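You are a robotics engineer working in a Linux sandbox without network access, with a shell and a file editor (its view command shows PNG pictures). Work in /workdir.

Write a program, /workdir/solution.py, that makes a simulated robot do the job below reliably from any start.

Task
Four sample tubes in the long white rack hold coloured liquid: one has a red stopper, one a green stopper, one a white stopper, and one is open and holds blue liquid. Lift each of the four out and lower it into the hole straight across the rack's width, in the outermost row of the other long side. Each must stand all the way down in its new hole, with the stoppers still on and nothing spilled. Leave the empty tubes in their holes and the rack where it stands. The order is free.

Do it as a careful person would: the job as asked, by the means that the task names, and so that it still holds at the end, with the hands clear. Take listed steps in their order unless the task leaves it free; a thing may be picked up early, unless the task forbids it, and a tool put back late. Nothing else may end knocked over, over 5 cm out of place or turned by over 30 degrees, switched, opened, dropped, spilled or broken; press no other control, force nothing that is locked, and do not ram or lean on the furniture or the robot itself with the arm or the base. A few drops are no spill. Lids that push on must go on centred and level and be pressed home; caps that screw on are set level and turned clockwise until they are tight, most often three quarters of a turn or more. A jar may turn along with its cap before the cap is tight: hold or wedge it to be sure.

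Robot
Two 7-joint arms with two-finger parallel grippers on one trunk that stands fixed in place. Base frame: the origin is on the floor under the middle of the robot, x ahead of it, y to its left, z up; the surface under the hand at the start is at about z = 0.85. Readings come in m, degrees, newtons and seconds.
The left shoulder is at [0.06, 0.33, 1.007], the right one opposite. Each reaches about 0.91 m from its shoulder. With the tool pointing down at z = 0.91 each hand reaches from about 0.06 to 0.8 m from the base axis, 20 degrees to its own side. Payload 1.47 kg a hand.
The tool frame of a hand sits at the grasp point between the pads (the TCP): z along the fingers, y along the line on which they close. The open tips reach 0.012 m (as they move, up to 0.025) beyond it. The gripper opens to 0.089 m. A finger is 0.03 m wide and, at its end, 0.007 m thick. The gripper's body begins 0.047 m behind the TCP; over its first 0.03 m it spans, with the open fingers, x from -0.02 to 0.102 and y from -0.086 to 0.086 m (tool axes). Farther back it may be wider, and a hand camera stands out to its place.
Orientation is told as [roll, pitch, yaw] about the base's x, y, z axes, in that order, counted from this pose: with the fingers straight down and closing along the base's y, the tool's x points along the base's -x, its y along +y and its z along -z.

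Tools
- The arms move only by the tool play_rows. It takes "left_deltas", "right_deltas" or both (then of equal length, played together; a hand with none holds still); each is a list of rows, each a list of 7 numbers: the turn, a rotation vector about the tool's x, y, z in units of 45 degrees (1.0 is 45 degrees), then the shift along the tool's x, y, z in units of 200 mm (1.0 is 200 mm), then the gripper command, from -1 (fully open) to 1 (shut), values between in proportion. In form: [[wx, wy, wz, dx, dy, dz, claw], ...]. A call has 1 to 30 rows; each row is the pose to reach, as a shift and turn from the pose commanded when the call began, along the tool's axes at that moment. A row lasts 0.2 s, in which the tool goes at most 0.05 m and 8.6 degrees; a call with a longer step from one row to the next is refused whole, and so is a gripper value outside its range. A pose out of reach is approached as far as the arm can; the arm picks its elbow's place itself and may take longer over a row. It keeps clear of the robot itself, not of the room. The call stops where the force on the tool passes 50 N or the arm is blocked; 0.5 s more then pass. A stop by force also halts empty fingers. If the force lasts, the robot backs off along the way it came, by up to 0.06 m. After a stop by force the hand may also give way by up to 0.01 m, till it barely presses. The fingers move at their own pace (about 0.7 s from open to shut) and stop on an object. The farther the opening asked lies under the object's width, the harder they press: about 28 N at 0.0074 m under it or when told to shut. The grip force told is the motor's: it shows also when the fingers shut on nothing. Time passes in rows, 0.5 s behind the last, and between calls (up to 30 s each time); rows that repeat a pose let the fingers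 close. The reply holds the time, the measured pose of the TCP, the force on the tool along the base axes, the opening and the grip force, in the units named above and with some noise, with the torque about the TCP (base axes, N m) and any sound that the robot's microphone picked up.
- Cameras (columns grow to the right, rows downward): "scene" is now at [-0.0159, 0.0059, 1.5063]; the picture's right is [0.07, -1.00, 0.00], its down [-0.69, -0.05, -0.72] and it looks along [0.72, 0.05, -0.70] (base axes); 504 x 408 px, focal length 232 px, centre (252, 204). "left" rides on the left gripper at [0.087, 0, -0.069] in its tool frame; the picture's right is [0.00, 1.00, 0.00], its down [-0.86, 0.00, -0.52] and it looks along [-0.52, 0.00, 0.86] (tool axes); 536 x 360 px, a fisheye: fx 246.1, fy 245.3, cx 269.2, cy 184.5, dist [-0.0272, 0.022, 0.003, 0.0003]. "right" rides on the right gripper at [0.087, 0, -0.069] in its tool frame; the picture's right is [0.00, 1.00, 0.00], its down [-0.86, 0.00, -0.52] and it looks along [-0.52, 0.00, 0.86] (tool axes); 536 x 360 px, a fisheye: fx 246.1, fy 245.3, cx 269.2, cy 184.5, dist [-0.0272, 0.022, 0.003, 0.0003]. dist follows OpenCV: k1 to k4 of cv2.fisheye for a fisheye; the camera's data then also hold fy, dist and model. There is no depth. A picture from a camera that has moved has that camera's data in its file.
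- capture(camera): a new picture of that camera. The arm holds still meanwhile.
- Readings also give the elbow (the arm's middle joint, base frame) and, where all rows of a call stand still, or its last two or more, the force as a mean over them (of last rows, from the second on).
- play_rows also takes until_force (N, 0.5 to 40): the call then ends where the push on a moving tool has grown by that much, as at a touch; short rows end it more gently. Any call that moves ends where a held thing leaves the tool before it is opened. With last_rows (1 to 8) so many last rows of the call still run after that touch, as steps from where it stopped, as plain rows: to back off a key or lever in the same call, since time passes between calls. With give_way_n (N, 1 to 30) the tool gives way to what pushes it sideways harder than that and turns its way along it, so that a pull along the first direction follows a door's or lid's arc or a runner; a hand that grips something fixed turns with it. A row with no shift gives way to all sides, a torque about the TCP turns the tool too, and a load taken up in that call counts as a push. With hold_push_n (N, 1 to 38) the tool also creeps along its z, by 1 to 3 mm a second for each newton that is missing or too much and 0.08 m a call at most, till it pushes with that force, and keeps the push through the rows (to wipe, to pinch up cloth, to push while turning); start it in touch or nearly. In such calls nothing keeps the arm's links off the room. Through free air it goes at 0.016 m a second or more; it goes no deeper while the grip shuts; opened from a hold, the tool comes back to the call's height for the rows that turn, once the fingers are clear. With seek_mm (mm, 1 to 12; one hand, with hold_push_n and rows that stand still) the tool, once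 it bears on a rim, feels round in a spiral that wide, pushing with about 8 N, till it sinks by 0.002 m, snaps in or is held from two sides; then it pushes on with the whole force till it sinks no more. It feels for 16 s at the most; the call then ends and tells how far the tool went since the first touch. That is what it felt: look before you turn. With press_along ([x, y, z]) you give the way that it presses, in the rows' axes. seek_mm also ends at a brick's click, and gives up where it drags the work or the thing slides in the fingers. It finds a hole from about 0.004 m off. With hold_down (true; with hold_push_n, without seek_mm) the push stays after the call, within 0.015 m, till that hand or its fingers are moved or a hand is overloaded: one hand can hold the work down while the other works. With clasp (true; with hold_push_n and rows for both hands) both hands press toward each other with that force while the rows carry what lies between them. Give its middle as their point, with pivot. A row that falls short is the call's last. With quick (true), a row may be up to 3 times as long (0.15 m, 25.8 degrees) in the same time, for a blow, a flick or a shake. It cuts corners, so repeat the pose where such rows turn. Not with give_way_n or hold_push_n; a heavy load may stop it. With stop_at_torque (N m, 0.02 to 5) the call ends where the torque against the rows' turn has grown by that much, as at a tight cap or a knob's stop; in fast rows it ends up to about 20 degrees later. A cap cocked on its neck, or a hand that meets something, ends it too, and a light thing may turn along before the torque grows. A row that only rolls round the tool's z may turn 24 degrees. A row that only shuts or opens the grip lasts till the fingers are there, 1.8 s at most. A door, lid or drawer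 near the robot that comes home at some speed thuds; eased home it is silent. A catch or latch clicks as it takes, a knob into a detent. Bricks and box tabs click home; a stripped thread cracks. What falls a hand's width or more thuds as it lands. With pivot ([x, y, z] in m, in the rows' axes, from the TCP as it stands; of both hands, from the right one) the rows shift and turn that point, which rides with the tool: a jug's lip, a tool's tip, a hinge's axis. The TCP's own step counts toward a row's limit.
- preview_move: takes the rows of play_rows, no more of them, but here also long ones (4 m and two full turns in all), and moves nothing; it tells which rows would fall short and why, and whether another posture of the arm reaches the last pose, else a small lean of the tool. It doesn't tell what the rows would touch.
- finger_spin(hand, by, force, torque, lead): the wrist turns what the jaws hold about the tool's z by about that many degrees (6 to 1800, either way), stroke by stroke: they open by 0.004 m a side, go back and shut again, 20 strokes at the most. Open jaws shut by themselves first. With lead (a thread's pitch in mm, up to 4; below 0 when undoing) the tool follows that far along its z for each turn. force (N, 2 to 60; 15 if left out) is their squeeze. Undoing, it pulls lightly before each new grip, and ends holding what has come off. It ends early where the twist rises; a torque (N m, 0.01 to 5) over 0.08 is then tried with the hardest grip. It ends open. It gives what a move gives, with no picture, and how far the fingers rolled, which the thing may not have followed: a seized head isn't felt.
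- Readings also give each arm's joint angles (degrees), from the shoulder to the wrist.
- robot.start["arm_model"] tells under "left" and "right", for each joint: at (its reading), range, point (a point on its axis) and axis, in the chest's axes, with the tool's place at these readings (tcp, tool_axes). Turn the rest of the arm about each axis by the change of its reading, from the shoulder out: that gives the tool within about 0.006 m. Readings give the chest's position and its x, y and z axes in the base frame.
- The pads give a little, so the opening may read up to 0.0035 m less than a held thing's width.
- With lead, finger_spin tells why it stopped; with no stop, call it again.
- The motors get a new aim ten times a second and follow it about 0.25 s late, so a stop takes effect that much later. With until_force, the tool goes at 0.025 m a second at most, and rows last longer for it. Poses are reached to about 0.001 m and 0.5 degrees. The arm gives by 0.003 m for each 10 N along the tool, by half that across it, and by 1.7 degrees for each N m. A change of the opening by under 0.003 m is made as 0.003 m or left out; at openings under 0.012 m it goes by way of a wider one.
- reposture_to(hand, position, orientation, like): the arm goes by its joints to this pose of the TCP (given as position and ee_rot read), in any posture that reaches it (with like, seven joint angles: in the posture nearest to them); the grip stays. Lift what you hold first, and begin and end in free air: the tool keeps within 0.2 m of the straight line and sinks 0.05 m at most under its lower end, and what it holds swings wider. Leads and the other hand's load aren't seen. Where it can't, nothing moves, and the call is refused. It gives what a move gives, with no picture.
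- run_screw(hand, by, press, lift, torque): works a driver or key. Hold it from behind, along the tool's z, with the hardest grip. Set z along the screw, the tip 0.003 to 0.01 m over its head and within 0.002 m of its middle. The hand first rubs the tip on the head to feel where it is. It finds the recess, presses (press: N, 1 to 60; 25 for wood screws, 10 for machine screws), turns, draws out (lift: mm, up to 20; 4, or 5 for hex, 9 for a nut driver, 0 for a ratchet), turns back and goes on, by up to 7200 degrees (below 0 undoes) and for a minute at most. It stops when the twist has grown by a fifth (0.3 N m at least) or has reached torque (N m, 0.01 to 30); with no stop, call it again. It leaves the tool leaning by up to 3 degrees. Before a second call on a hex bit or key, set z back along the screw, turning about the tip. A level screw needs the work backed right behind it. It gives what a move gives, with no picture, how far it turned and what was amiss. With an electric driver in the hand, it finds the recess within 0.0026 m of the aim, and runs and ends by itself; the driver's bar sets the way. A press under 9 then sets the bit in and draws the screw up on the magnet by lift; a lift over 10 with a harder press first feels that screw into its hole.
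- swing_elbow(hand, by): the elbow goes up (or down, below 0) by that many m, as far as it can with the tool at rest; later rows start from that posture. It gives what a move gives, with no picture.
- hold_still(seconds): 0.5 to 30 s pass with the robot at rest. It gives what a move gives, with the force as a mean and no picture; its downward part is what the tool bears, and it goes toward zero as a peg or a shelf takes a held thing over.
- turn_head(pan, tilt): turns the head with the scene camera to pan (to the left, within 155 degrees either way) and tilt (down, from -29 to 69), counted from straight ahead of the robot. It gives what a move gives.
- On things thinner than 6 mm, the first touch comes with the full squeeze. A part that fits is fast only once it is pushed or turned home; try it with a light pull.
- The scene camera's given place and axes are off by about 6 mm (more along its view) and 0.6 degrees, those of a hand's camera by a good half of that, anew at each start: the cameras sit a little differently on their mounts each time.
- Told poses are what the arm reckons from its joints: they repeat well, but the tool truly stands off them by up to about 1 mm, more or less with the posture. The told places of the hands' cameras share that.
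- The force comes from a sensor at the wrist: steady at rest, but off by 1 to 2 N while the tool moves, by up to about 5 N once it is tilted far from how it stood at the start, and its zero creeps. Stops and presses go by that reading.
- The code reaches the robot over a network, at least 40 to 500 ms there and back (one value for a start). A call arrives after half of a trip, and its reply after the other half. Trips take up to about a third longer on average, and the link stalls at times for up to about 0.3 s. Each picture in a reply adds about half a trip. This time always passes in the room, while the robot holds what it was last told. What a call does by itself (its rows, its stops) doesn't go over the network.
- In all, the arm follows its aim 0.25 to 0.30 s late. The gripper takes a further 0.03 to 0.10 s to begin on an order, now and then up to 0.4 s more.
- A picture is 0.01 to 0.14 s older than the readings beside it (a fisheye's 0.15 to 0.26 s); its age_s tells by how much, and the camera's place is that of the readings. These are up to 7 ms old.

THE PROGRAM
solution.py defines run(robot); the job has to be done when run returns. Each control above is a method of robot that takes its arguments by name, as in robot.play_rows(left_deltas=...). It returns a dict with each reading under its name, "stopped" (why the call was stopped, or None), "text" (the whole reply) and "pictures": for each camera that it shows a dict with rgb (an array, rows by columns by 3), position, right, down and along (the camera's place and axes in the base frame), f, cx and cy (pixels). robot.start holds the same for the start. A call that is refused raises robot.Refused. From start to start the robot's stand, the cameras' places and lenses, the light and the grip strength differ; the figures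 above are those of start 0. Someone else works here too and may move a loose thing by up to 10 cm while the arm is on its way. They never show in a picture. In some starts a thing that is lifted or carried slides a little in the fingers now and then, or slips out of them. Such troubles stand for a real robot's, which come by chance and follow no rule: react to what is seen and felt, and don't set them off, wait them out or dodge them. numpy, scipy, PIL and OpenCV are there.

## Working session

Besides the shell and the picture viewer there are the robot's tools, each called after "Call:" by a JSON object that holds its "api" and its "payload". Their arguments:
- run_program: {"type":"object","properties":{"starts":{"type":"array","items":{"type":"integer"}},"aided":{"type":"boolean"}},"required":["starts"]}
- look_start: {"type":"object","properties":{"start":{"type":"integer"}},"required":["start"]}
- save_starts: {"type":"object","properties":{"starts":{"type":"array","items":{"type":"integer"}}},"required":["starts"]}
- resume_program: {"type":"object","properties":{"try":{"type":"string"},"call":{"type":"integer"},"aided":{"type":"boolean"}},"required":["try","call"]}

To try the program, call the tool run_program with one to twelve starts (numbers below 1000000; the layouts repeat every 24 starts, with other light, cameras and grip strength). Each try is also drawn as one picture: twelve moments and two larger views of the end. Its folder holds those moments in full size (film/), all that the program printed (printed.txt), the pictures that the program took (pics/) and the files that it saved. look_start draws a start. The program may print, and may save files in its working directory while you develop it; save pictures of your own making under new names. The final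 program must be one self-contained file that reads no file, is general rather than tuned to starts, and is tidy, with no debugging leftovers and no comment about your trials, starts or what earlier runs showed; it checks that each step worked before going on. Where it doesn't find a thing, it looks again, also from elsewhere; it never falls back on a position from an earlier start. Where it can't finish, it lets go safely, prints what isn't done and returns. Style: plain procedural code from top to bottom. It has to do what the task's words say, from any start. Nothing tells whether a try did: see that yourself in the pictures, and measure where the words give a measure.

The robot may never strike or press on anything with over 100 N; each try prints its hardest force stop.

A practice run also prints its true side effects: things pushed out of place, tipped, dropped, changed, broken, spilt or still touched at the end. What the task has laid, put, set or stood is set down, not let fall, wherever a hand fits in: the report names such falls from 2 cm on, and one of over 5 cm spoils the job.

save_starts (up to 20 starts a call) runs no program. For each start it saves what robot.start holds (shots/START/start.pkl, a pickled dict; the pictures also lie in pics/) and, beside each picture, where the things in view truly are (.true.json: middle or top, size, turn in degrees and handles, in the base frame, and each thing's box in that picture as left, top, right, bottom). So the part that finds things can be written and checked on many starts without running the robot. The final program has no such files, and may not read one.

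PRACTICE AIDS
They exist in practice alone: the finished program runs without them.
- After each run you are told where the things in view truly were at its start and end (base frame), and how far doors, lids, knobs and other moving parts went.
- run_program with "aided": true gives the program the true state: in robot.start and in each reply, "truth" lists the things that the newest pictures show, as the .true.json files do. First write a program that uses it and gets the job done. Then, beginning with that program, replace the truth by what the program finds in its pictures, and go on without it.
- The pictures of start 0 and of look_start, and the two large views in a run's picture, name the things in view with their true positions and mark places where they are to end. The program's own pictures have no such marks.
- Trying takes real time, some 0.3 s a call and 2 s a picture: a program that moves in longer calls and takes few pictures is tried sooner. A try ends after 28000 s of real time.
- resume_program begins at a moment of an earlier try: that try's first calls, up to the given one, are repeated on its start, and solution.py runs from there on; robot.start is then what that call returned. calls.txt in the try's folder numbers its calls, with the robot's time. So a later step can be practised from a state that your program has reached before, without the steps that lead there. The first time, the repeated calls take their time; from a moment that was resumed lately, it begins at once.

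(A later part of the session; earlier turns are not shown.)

Call:
{"api": "run_program", "payload": {"starts": [113,114,115,116,117,118,119,120]}}

```text
start 113: the program ran to its end; ended at 217 s after 107 calls; force stops 0; side effects: none; picture: runs/023_start113/film.png
truly, at the start (base frame, m): sample tube middle [0.496, -0.107, 0.937], turned -90.0 degrees; white rack front row hole 15 top [0.432, -0.107, 0.887], turned -90.0 degrees; sample tube middle [0.496, -0.061, 0.937], turned -90.0 degrees; white rack front row hole 12 top [0.432, -0.061, 0.887], turned -90.0 degrees; sample tube middle [0.496, -0.015, 0.937], turned -90.0 degrees; white rack front row hole 9 top [0.431, -0.016, 0.887], turned -90.0 degrees; sample tube middle [0.496, 0.031, 0.937], turned -90.0 degrees; white rack front row hole 6 top [0.431, 0.03, 0.887], turned -90.0 degrees; tube stopper middle [0.496, 0.031, 0.989], turned -90.0 degrees; tube stopper middle [0.496, -0.06, 0.989], turned -90.0 degrees; glass test tube middle [0.432, 0.106, 0.937], turned -90.0 degrees; glass test tube middle [0.432, 0.091, 0.937], turned -90.0 degrees; tube stopper middle [0.496, -0.014, 0.989], turned -90.0 degrees; glass test tube middle [0.432, 0.076, 0.937], turned -90.0 degrees; glass test tube middle [0.453, 0.106, 0.937], turned -90.0 degrees; glass test tube middle [0.475, 0.106, 0.937], turned -90.0 degrees
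truly, at the end (base frame, m): sample tube middle [0.431, -0.107, 0.937], turned -90.0 degrees; white rack front row hole 15 top [0.432, -0.107, 0.887], turned -90.0 degrees; sample tube middle [0.432, -0.061, 0.937], turned -90.0 degrees; white rack front row hole 12 top [0.431, -0.061, 0.887], turned -90.0 degrees; sample tube middle [0.432, -0.016, 0.937], turned -90.0 degrees; white rack front row hole 9 top [0.431, -0.016, 0.887], turned -90.0 degrees; sample tube middle [0.432, 0.03, 0.937], turned -90.0 degrees; white rack front row hole 6 top [0.431, 0.03, 0.887], turned -90.0 degrees; blank tube middle [0.472, 0.426, 0.905], turned -90.0 degrees; glass test tube middle [0.473, 0.451, 0.905], turned -90.0 degrees; glass test tube middle [0.499, 0.424, 0.905], turned -90.0 degrees; glass test tube middle [0.473, 0.477, 0.905], turned -90.0 degrees; glass test tube middle [0.499, 0.451, 0.905], turned -90.0 degrees; glass test tube middle [0.497, 0.477, 0.905], turned -90.0 degrees; glass test tube middle [0.499, 0.503, 0.905], turned -90.0 degrees; controller power switch middle [0.487, -0.544, 0.913], turned to -9.0 degrees (shut -9.0, open 9.0)
truly, parts that move: controller power switch turns from -9 (shut) to 9 (open) degrees: -9 at the start, -9 to -9 on the way, -9 at the end
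All four tubes stand in their new holes.

start 114: the program ran to its end; ended at 227 s after 107 calls; force stops 0; side effects: none; picture: runs/023_start114/film.png
truly, at the start (base frame, m): sample tube middle [0.496, -0.107, 0.937], turned -90.0 degrees; white rack front row hole 15 top [0.432, -0.107, 0.887], turned -90.0 degrees; sample tube middle [0.496, -0.061, 0.937], turned -90.0 degrees; white rack front row hole 12 top [0.432, -0.061, 0.887], turned -90.0 degrees; sample tube middle [0.496, -0.015, 0.937], turned -90.0 degrees; white rack front row hole 9 top [0.431, -0.016, 0.887], turned -90.0 degrees; sample tube middle [0.496, 0.031, 0.937], turned -90.0 degrees; white rack front row hole 6 top [0.431, 0.03, 0.887], turned -90.0 degrees; tube stopper middle [0.496, 0.031, 0.989], turned -90.0 degrees; glass test tube middle [0.432, 0.106, 0.937], turned -90.0 degrees; glass test tube middle [0.432, 0.091, 0.937], turned -90.0 degrees; glass test tube middle [0.432, 0.076, 0.937], turned -90.0 degrees; glass test tube middle [0.453, 0.106, 0.937], turned -90.0 degrees; glass test tube middle [0.475, 0.106, 0.937], turned -90.0 degrees; tube stopper middle [0.496, -0.014, 0.989], turned -90.0 degrees; glass test tube middle [0.497, 0.106, 0.937], turned -90.0 degrees
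truly, at the end (base frame, m): sample tube middle [0.431, -0.107, 0.937], turned -89.0 degrees; white rack front row hole 15 top [0.432, -0.107, 0.887], turned -90.0 degrees; sample tube middle [0.431, -0.062, 0.937], turned -90.0 degrees; white rack front row hole 12 top [0.432, -0.061, 0.887], turned -90.0 degrees; sample tube middle [0.432, -0.016, 0.937], turned -90.0 degrees; white rack front row hole 9 top [0.431, -0.016, 0.887], turned -90.0 degrees; sample tube middle [0.431, 0.03, 0.937], turned -90.0 degrees; white rack front row hole 6 top [0.431, 0.03, 0.887], turned -90.0 degrees; blank tube middle [0.472, 0.426, 0.905], turned -90.0 degrees; glass test tube middle [0.473, 0.451, 0.905], turned -90.0 degrees; glass test tube middle [0.499, 0.424, 0.905], turned -90.0 degrees; glass test tube middle [0.473, 0.477, 0.905], turned -90.0 degrees; glass test tube middle [0.499, 0.451, 0.905], turned -90.0 degrees; glass test tube middle [0.497, 0.477, 0.905], turned -90.0 degrees; glass test tube middle [0.499, 0.503, 0.905], turned -90.0 degrees; controller power switch middle [0.487, -0.544, 0.913], turned to -9.0 degrees (shut -9.0, open 9.0)
truly, parts that move: controller power switch turns from -9 (shut) to 9 (open) degrees: -9 at the start, -9 to -9 on the way, -9 at the end
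All four tubes stand in their new holes.

start 115: the program ran to its end; ended at 235 s after 113 calls; force stops 0; side effects: none; picture: runs/023_start115/film.png
truly, at the start (base frame, m): sample tube middle [0.496, -0.107, 0.937], turned -90.0 degrees; white rack front row hole 15 top [0.432, -0.107, 0.887], turned -90.0 degrees; sample tube middle [0.496, -0.061, 0.937], turned -90.0 degrees; white rack front row hole 12 top [0.432, -0.061, 0.887], turned -90.0 degrees; sample tube middle [0.496, -0.015, 0.937], turned -90.0 degrees; white rack front row hole 9 top [0.431, -0.016, 0.887], turned -90.0 degrees; sample tube middle [0.496, 0.031, 0.937], turned -90.0 degrees; white rack front row hole 6 top [0.431, 0.03, 0.887], turned -90.0 degrees; tube stopper middle [0.496, -0.06, 0.989], turned -90.0 degrees; tube stopper middle [0.496, 0.031, 0.989], turned -90.0 degrees; glass test tube middle [0.432, 0.106, 0.937], turned -90.0 degrees; glass test tube middle [0.432, 0.091, 0.937], turned -90.0 degrees; glass test tube middle [0.432, 0.076, 0.937], turned -90.0 degrees; glass test tube middle [0.453, 0.106, 0.937], turned -90.0 degrees; glass test tube middle [0.475, 0.106, 0.937], turned -90.0 degrees; tube stopper middle [0.496, -0.014, 0.989], turned -90.0 degrees
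truly, at the end (base frame, m): sample tube middle [0.431, -0.107, 0.937], turned -89.0 degrees; white rack front row hole 15 top [0.432, -0.107, 0.887], turned -90.0 degrees; sample tube middle [0.432, -0.061, 0.937], turned -90.0 degrees; white rack front row hole 12 top [0.431, -0.061, 0.887], turned -90.0 degrees; sample tube middle [0.432, -0.016, 0.937], turned -90.0 degrees; white rack front row hole 9 top [0.431, -0.016, 0.887], turned -90.0 degrees; sample tube middle [0.431, 0.03, 0.937], turned -90.0 degrees; white rack front row hole 6 top [0.431, 0.03, 0.887], turned -90.0 degrees; blank tube middle [0.472, 0.426, 0.905], turned -90.0 degrees; glass test tube middle [0.473, 0.451, 0.905], turned -90.0 degrees; glass test tube middle [0.499, 0.424, 0.905], turned -90.0 degrees; glass test tube middle [0.473, 0.477, 0.905], turned -90.0 degrees; glass test tube middle [0.499, 0.451, 0.905], turned -90.0 degrees; glass test tube middle [0.497, 0.477, 0.905], turned -90.0 degrees; glass test tube middle [0.499, 0.503, 0.905], turned -90.0 degrees; controller power switch middle [0.487, -0.544, 0.913], turned to -9.0 degrees (shut -9.0, open 9.0)
truly, parts that move: controller power switch turns from -9 (shut) to 9 (open) degrees: -9 at the start, -9 to -9 on the way, -9 at the end
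All four tubes stand in their new holes.

start 116: the program ran to its end; ended at 233 s after 119 calls; force stops 0; side effects: none; picture: runs/023_start116/film.png
truly, at the start (base frame, m): sample tube middle [0.496, -0.107, 0.937], turned -90.0 degrees; white rack front row hole 15 top [0.432, -0.107, 0.887], turned -90.0 degrees; sample tube middle [0.496, -0.061, 0.937], turned -90.0 degrees; white rack front row hole 12 top [0.432, -0.061, 0.887], turned -90.0 degrees; sample tube middle [0.496, -0.015, 0.937], turned -90.0 degrees; white rack front row hole 9 top [0.431, -0.016, 0.887], turned -90.0 degrees; sample tube middle [0.496, 0.031, 0.937], turned -90.0 degrees; white rack front row hole 6 top [0.431, 0.03, 0.887], turned -90.0 degrees; tube stopper middle [0.496, 0.031, 0.989], turned -90.0 degrees; glass test tube middle [0.432, 0.106, 0.937], turned -90.0 degrees; glass test tube middle [0.432, 0.091, 0.937], turned -90.0 degrees; glass test tube middle [0.432, 0.076, 0.937], turned -90.0 degrees; tube stopper middle [0.496, -0.06, 0.989], turned -90.0 degrees; tube stopper middle [0.496, -0.014, 0.989], turned -90.0 degrees; glass test tube middle [0.453, 0.106, 0.937], turned -90.0 degrees; glass test tube middle [0.475, 0.106, 0.937], turned -90.0 degrees
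truly, at the end (base frame, m): sample tube middle [0.431, -0.107, 0.937], turned -89.0 degrees; white rack front row hole 15 top [0.432, -0.107, 0.887], turned -90.0 degrees; sample tube middle [0.432, -0.061, 0.937], turned -90.0 degrees; white rack front row hole 12 top [0.432, -0.061, 0.887], turned -90.0 degrees; sample tube middle [0.432, -0.016, 0.937], turned -90.0 degrees; white rack front row hole 9 top [0.431, -0.016, 0.887], turned -90.0 degrees; sample tube middle [0.432, 0.029, 0.937], turned -90.0 degrees; white rack front row hole 6 top [0.431, 0.03, 0.887], turned -90.0 degrees; blank tube middle [0.472, 0.426, 0.905], turned -90.0 degrees; glass test tube middle [0.473, 0.451, 0.905], turned -90.0 degrees; glass test tube middle [0.499, 0.424, 0.905], turned -90.0 degrees; glass test tube middle [0.473, 0.477, 0.905], turned -90.0 degrees; glass test tube middle [0.499, 0.451, 0.905], turned -90.0 degrees; glass test tube middle [0.497, 0.477, 0.905], turned -90.0 degrees; glass test tube middle [0.499, 0.503, 0.905], turned -90.0 degrees; controller power switch middle [0.487, -0.544, 0.913], turned to -9.0 degrees (shut -9.0, open 9.0)
truly, parts that move: controller power switch turns from -9 (shut) to 9 (open) degrees: -9 at the start, -9 to -9 on the way, -9 at the end
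All four tubes stand in their new holes.

start 117: the program ran to its end; ended at 310 s after 171 calls; force stops 0; side effects: sample/cap tipped; sample/cap was pushed out of place; sample/cap came off; sample/cap was dropped, not set down; picture: runs/023_start117/film.png
truly, at the start (base frame, m): sample tube middle [0.496, -0.107, 0.937], turned -90.0 degrees; white rack front row hole 15 top [0.432, -0.107, 0.887], turned -90.0 degrees; sample tube middle [0.496, -0.061, 0.937], turned -90.0 degrees; white rack front row hole 12 top [0.432, -0.061, 0.887], turned -90.0 degrees; sample tube middle [0.496, -0.015, 0.937], turned -90.0 degrees; white rack front row hole 9 top [0.431, -0.016, 0.887], turned -90.0 degrees; sample tube middle [0.496, 0.031, 0.937], turned -90.0 degrees; white rack front row hole 6 top [0.431, 0.03, 0.887], turned -90.0 degrees; glass test tube middle [0.432, 0.106, 0.937], turned -90.0 degrees; glass test tube middle [0.432, 0.091, 0.937], turned -90.0 degrees; glass test tube middle [0.432, 0.076, 0.937], turned -90.0 degrees; tube stopper middle [0.496, 0.031, 0.989], turned -90.0 degrees; glass test tube middle [0.453, 0.106, 0.937], turned -90.0 degrees; glass test tube middle [0.475, 0.106, 0.937], turned -90.0 degrees; tube stopper middle [0.496, -0.06, 0.989], turned -90.0 degrees; glass test tube middle [0.497, 0.106, 0.937], turned -90.0 degrees
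truly, at the end (base frame, m): sample tube middle [0.431, -0.107, 0.937], turned -101.0 degrees; white rack front row hole 15 top [0.432, -0.106, 0.887], turned -90.0 degrees; sample tube middle [0.496, -0.059, 0.937], turned -104.0 degrees; white rack front row hole 12 top [0.432, -0.061, 0.887], turned -90.0 degrees; sample tube middle [0.431, -0.015, 0.937], turned -90.0 degrees; white rack front row hole 9 top [0.431, -0.015, 0.887], turned -90.0 degrees; sample tube middle [0.431, 0.03, 0.937], turned -90.0 degrees; white rack front row hole 6 top [0.431, 0.031, 0.887], turned -90.0 degrees; blank tube middle [0.472, 0.426, 0.905], turned -90.0 degrees; glass test tube middle [0.473, 0.451, 0.905], turned -90.0 degrees; glass test tube middle [0.499, 0.424, 0.905], turned -90.0 degrees; glass test tube middle [0.473, 0.477, 0.905], turned -90.0 degrees; glass test tube middle [0.499, 0.451, 0.905], turned -90.0 degrees; glass test tube middle [0.497, 0.477, 0.905], turned -90.0 degrees; glass test tube middle [0.499, 0.503, 0.905], turned -90.0 degrees; controller power switch middle [0.487, -0.544, 0.913], turned to -9.0 degrees (shut -9.0, open 9.0)
truly, parts that move: controller power switch turns from -9 (shut) to 9 (open) degrees: -9 at the start, -9 to -9 on the way, -9 at the end
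133.9 heard: pop
The white-stoppered tube at hole (0, 3): the stopper has come off.
Not done: the stopper of the white-stoppered tube is not back on.
253.0 watch False slide 0.0 [ 0.    0.   98.97]
254.6 watch False slide 0.0 [ 0.    0.   98.97]
256.2 watch False slide 0.0 [ 0.    0.   98.97]
257.9 watch False slide 0.0 [ 0.    0.   98.97]
The white-stoppered tube at hole (0, 3): the tube could not be lined up with the hole.
259.6 watch False slide 0.0 [ 0.    0.   98.97]
261.2 watch False slide 0.0 [ 0.    0.   98.97]
262.9 watch False slide 0.0 [ 0.    0.   98.97]
264.5 watch False slide 0.0 [ 0.    0.   98.97]
The white-stoppered tube at hole (0, 3): the tube could not be lined up with the hole.
267.4 watch False slide 0.0 [ 0.    0.   98.97]
269.9 watch False slide 0.0 [ 0.    0.   98.97]
284.1 watch True slide 22.7 [  0.     0.   121.72]
286.0 heard: thud
Not done: the white-stoppered tube.

start 118: the program ran to its end; ended at 246 s after 113 calls; force stops 0; side effects: none; picture: runs/023_start118/film.png
truly, at the start (base frame, m): sample tube middle [0.496, -0.107, 0.937], turned -90.0 degrees; white rack front row hole 15 top [0.432, -0.107, 0.887], turned -90.0 degrees; sample tube middle [0.496, -0.061, 0.937], turned -90.0 degrees; white rack front row hole 12 top [0.432, -0.061, 0.887], turned -90.0 degrees; sample tube middle [0.496, -0.015, 0.937], turned -90.0 degrees; white rack front row hole 9 top [0.431, -0.016, 0.887], turned -90.0 degrees; sample tube middle [0.496, 0.031, 0.937], turned -90.0 degrees; white rack front row hole 6 top [0.431, 0.03, 0.887], turned -90.0 degrees; glass test tube middle [0.432, 0.106, 0.937], turned -90.0 degrees; tube stopper middle [0.496, 0.031, 0.989], turned -90.0 degrees; glass test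 tube middle [0.432, 0.091, 0.937], turned -90.0 degrees; glass test tube middle [0.432, 0.076, 0.937], turned -90.0 degrees; glass test tube middle [0.453, 0.106, 0.937], turned -90.0 degrees; glass test tube middle [0.475, 0.106, 0.937], turned -90.0 degrees; glass test tube middle [0.497, 0.106, 0.937], turned -90.0 degrees; glass test tube middle [0.497, 0.091, 0.937], turned -90.0 degrees
truly, at the end (base frame, m): sample tube middle [0.431, -0.107, 0.937], turned -90.0 degrees; white rack front row hole 15 top [0.432, -0.107, 0.887], turned -90.0 degrees; sample tube middle [0.432, -0.062, 0.937], turned -90.0 degrees; white rack front row hole 12 top [0.432, -0.061, 0.887], turned -90.0 degrees; sample tube middle [0.432, -0.016, 0.937], turned -90.0 degrees; white rack front row hole 9 top [0.431, -0.016, 0.887], turned -90.0 degrees; sample tube middle [0.432, 0.03, 0.937], turned -90.0 degrees; white rack front row hole 6 top [0.431, 0.03, 0.887], turned -90.0 degrees; blank tube middle [0.472, 0.426, 0.905], turned -90.0 degrees; glass test tube middle [0.473, 0.451, 0.905], turned -90.0 degrees; glass test tube middle [0.499, 0.424, 0.905], turned -90.0 degrees; glass test tube middle [0.473, 0.477, 0.905], turned -90.0 degrees; glass test tube middle [0.499, 0.451, 0.905], turned -90.0 degrees; glass test tube middle [0.497, 0.477, 0.905], turned -90.0 degrees; glass test tube middle [0.499, 0.503, 0.905], turned -90.0 degrees; controller power switch middle [0.487, -0.544, 0.913], turned to -9.0 degrees (shut -9.0, open 9.0)
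truly, parts that move: controller power switch turns from -9 (shut) to 9 (open) degrees: -9 at the start, -9 to -9 on the way, -9 at the end
All four tubes stand in their new holes.

start 119: the program ran to its end; ended at 222 s after 107 calls; force stops 0; side effects: none; picture: runs/023_start119/film.png
truly, at the start (base frame, m): sample tube middle [0.496, -0.107, 0.937], turned -90.0 degrees; white rack front row hole 15 top [0.432, -0.107, 0.887], turned -90.0 degrees; sample tube middle [0.496, -0.061, 0.937], turned -90.0 degrees; white rack front row hole 12 top [0.432, -0.061, 0.887], turned -90.0 degrees; sample tube middle [0.496, -0.015, 0.937], turned -90.0 degrees; white rack front row hole 9 top [0.431, -0.016, 0.887], turned -90.0 degrees; sample tube middle [0.496, 0.031, 0.937], turned -90.0 degrees; white rack front row hole 6 top [0.431, 0.03, 0.887], turned -90.0 degrees; tube stopper middle [0.496, 0.031, 0.989], turned -90.0 degrees; tube stopper middle [0.496, -0.014, 0.989], turned -90.0 degrees; glass test tube middle [0.432, 0.091, 0.937], turned -90.0 degrees; glass test tube middle [0.432, 0.076, 0.937], turned -90.0 degrees; glass test tube middle [0.432, 0.106, 0.937], turned -90.0 degrees; glass test tube middle [0.453, 0.106, 0.937], turned -90.0 degrees; glass test tube middle [0.475, 0.106, 0.937], turned -90.0 degrees; tube stopper middle [0.496, -0.06, 0.989], turned -90.0 degrees
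truly, at the end (base frame, m): sample tube middle [0.431, -0.107, 0.937], turned -90.0 degrees; white rack front row hole 15 top [0.432, -0.107, 0.887], turned -90.0 degrees; sample tube middle [0.431, -0.061, 0.937], turned -90.0 degrees; white rack front row hole 12 top [0.431, -0.061, 0.887], turned -90.0 degrees; sample tube middle [0.431, -0.015, 0.937], turned -90.0 degrees; white rack front row hole 9 top [0.431, -0.016, 0.887], turned -90.0 degrees; sample tube middle [0.431, 0.029, 0.937], turned -90.0 degrees; white rack front row hole 6 top [0.431, 0.03, 0.887], turned -90.0 degrees; blank tube middle [0.472, 0.426, 0.905], turned -90.0 degrees; glass test tube middle [0.473, 0.451, 0.905], turned -90.0 degrees; glass test tube middle [0.499, 0.424, 0.905], turned -90.0 degrees; glass test tube middle [0.473, 0.477, 0.905], turned -90.0 degrees; glass test tube middle [0.499, 0.451, 0.905], turned -90.0 degrees; glass test tube middle [0.497, 0.477, 0.905], turned -90.0 degrees; glass test tube middle [0.499, 0.503, 0.905], turned -90.0 degrees; controller power switch middle [0.487, -0.544, 0.913], turned to -9.0 degrees (shut -9.0, open 9.0)
truly, parts that move: controller power switch turns from -9 (shut) to 9 (open) degrees: -9 at the start, -9 to -9 on the way, -9 at the end
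All four tubes stand in their new holes.

start 120: the program ran to its end; ended at 245 s after 107 calls; force stops 0; side effects: none; picture: runs/023_start120/film.png
truly, at the start (base frame, m): sample tube middle [0.496, -0.057, 0.937], turned -90.0 degrees; white rack front row hole 15 top [0.432, -0.057, 0.887], turned -90.0 degrees; sample tube middle [0.496, -0.011, 0.937], turned -90.0 degrees; white rack front row hole 12 top [0.432, -0.011, 0.887], turned -90.0 degrees; sample tube middle [0.496, 0.035, 0.937], turned -90.0 degrees; white rack front row hole 9 top [0.431, 0.034, 0.887], turned -90.0 degrees; sample tube middle [0.496, 0.081, 0.937], turned -90.0 degrees; white rack front row hole 6 top [0.431, 0.08, 0.887], turned -90.0 degrees; tube stopper middle [0.496, 0.081, 0.989], turned -90.0 degrees; tube stopper middle [0.496, -0.01, 0.989], turned -90.0 degrees; tube stopper middle [0.496, 0.036, 0.989], turned -90.0 degrees; glass test tube middle [0.432, 0.141, 0.937], turned -90.0 degrees; glass test tube middle [0.432, 0.126, 0.937], turned -90.0 degrees; glass test tube middle [0.432, 0.156, 0.937], turned -90.0 degrees; glass test tube middle [0.453, 0.156, 0.937], turned -90.0 degrees; glass test tube middle [0.475, 0.156, 0.937], turned -90.0 degrees
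truly, at the end (base frame, m): sample tube middle [0.431, -0.057, 0.937], turned -89.0 degrees; white rack front row hole 15 top [0.432, -0.057, 0.887], turned -90.0 degrees; sample tube middle [0.431, -0.012, 0.937], turned -90.0 degrees; white rack front row hole 12 top [0.432, -0.011, 0.887], turned -90.0 degrees; sample tube middle [0.432, 0.034, 0.937], turned -90.0 degrees; white rack front row hole 9 top [0.431, 0.034, 0.887], turned -90.0 degrees; sample tube middle [0.432, 0.08, 0.937], turned -90.0 degrees; white rack front row hole 6 top [0.431, 0.08, 0.887], turned -90.0 degrees; glass test tube middle [0.432, 0.156, 0.937], turned -90.0 degrees; blank tube middle [0.472, 0.476, 0.905], turned -90.0 degrees; controller power switch middle [0.487, -0.494, 0.913], turned to -9.0 degrees (shut -9.0, open 9.0); glass test tube middle [0.453, 0.156, 0.937], turned -90.0 degrees; glass test tube middle [0.432, 0.141, 0.937], turned -90.0 degrees; tube stopper middle [0.433, 0.081, 0.989], turned -90.0 degrees; glass test tube middle [0.499, 0.474, 0.905], turned -90.0 degrees; glass test tube middle [0.475, 0.156, 0.937], turned -90.0 degrees
truly, parts that move: controller power switch turns from -9 (shut) to 9 (open) degrees: -9 at the start, -9 to -9 on the way, -9 at the end
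All four tubes stand in their new holes.
```

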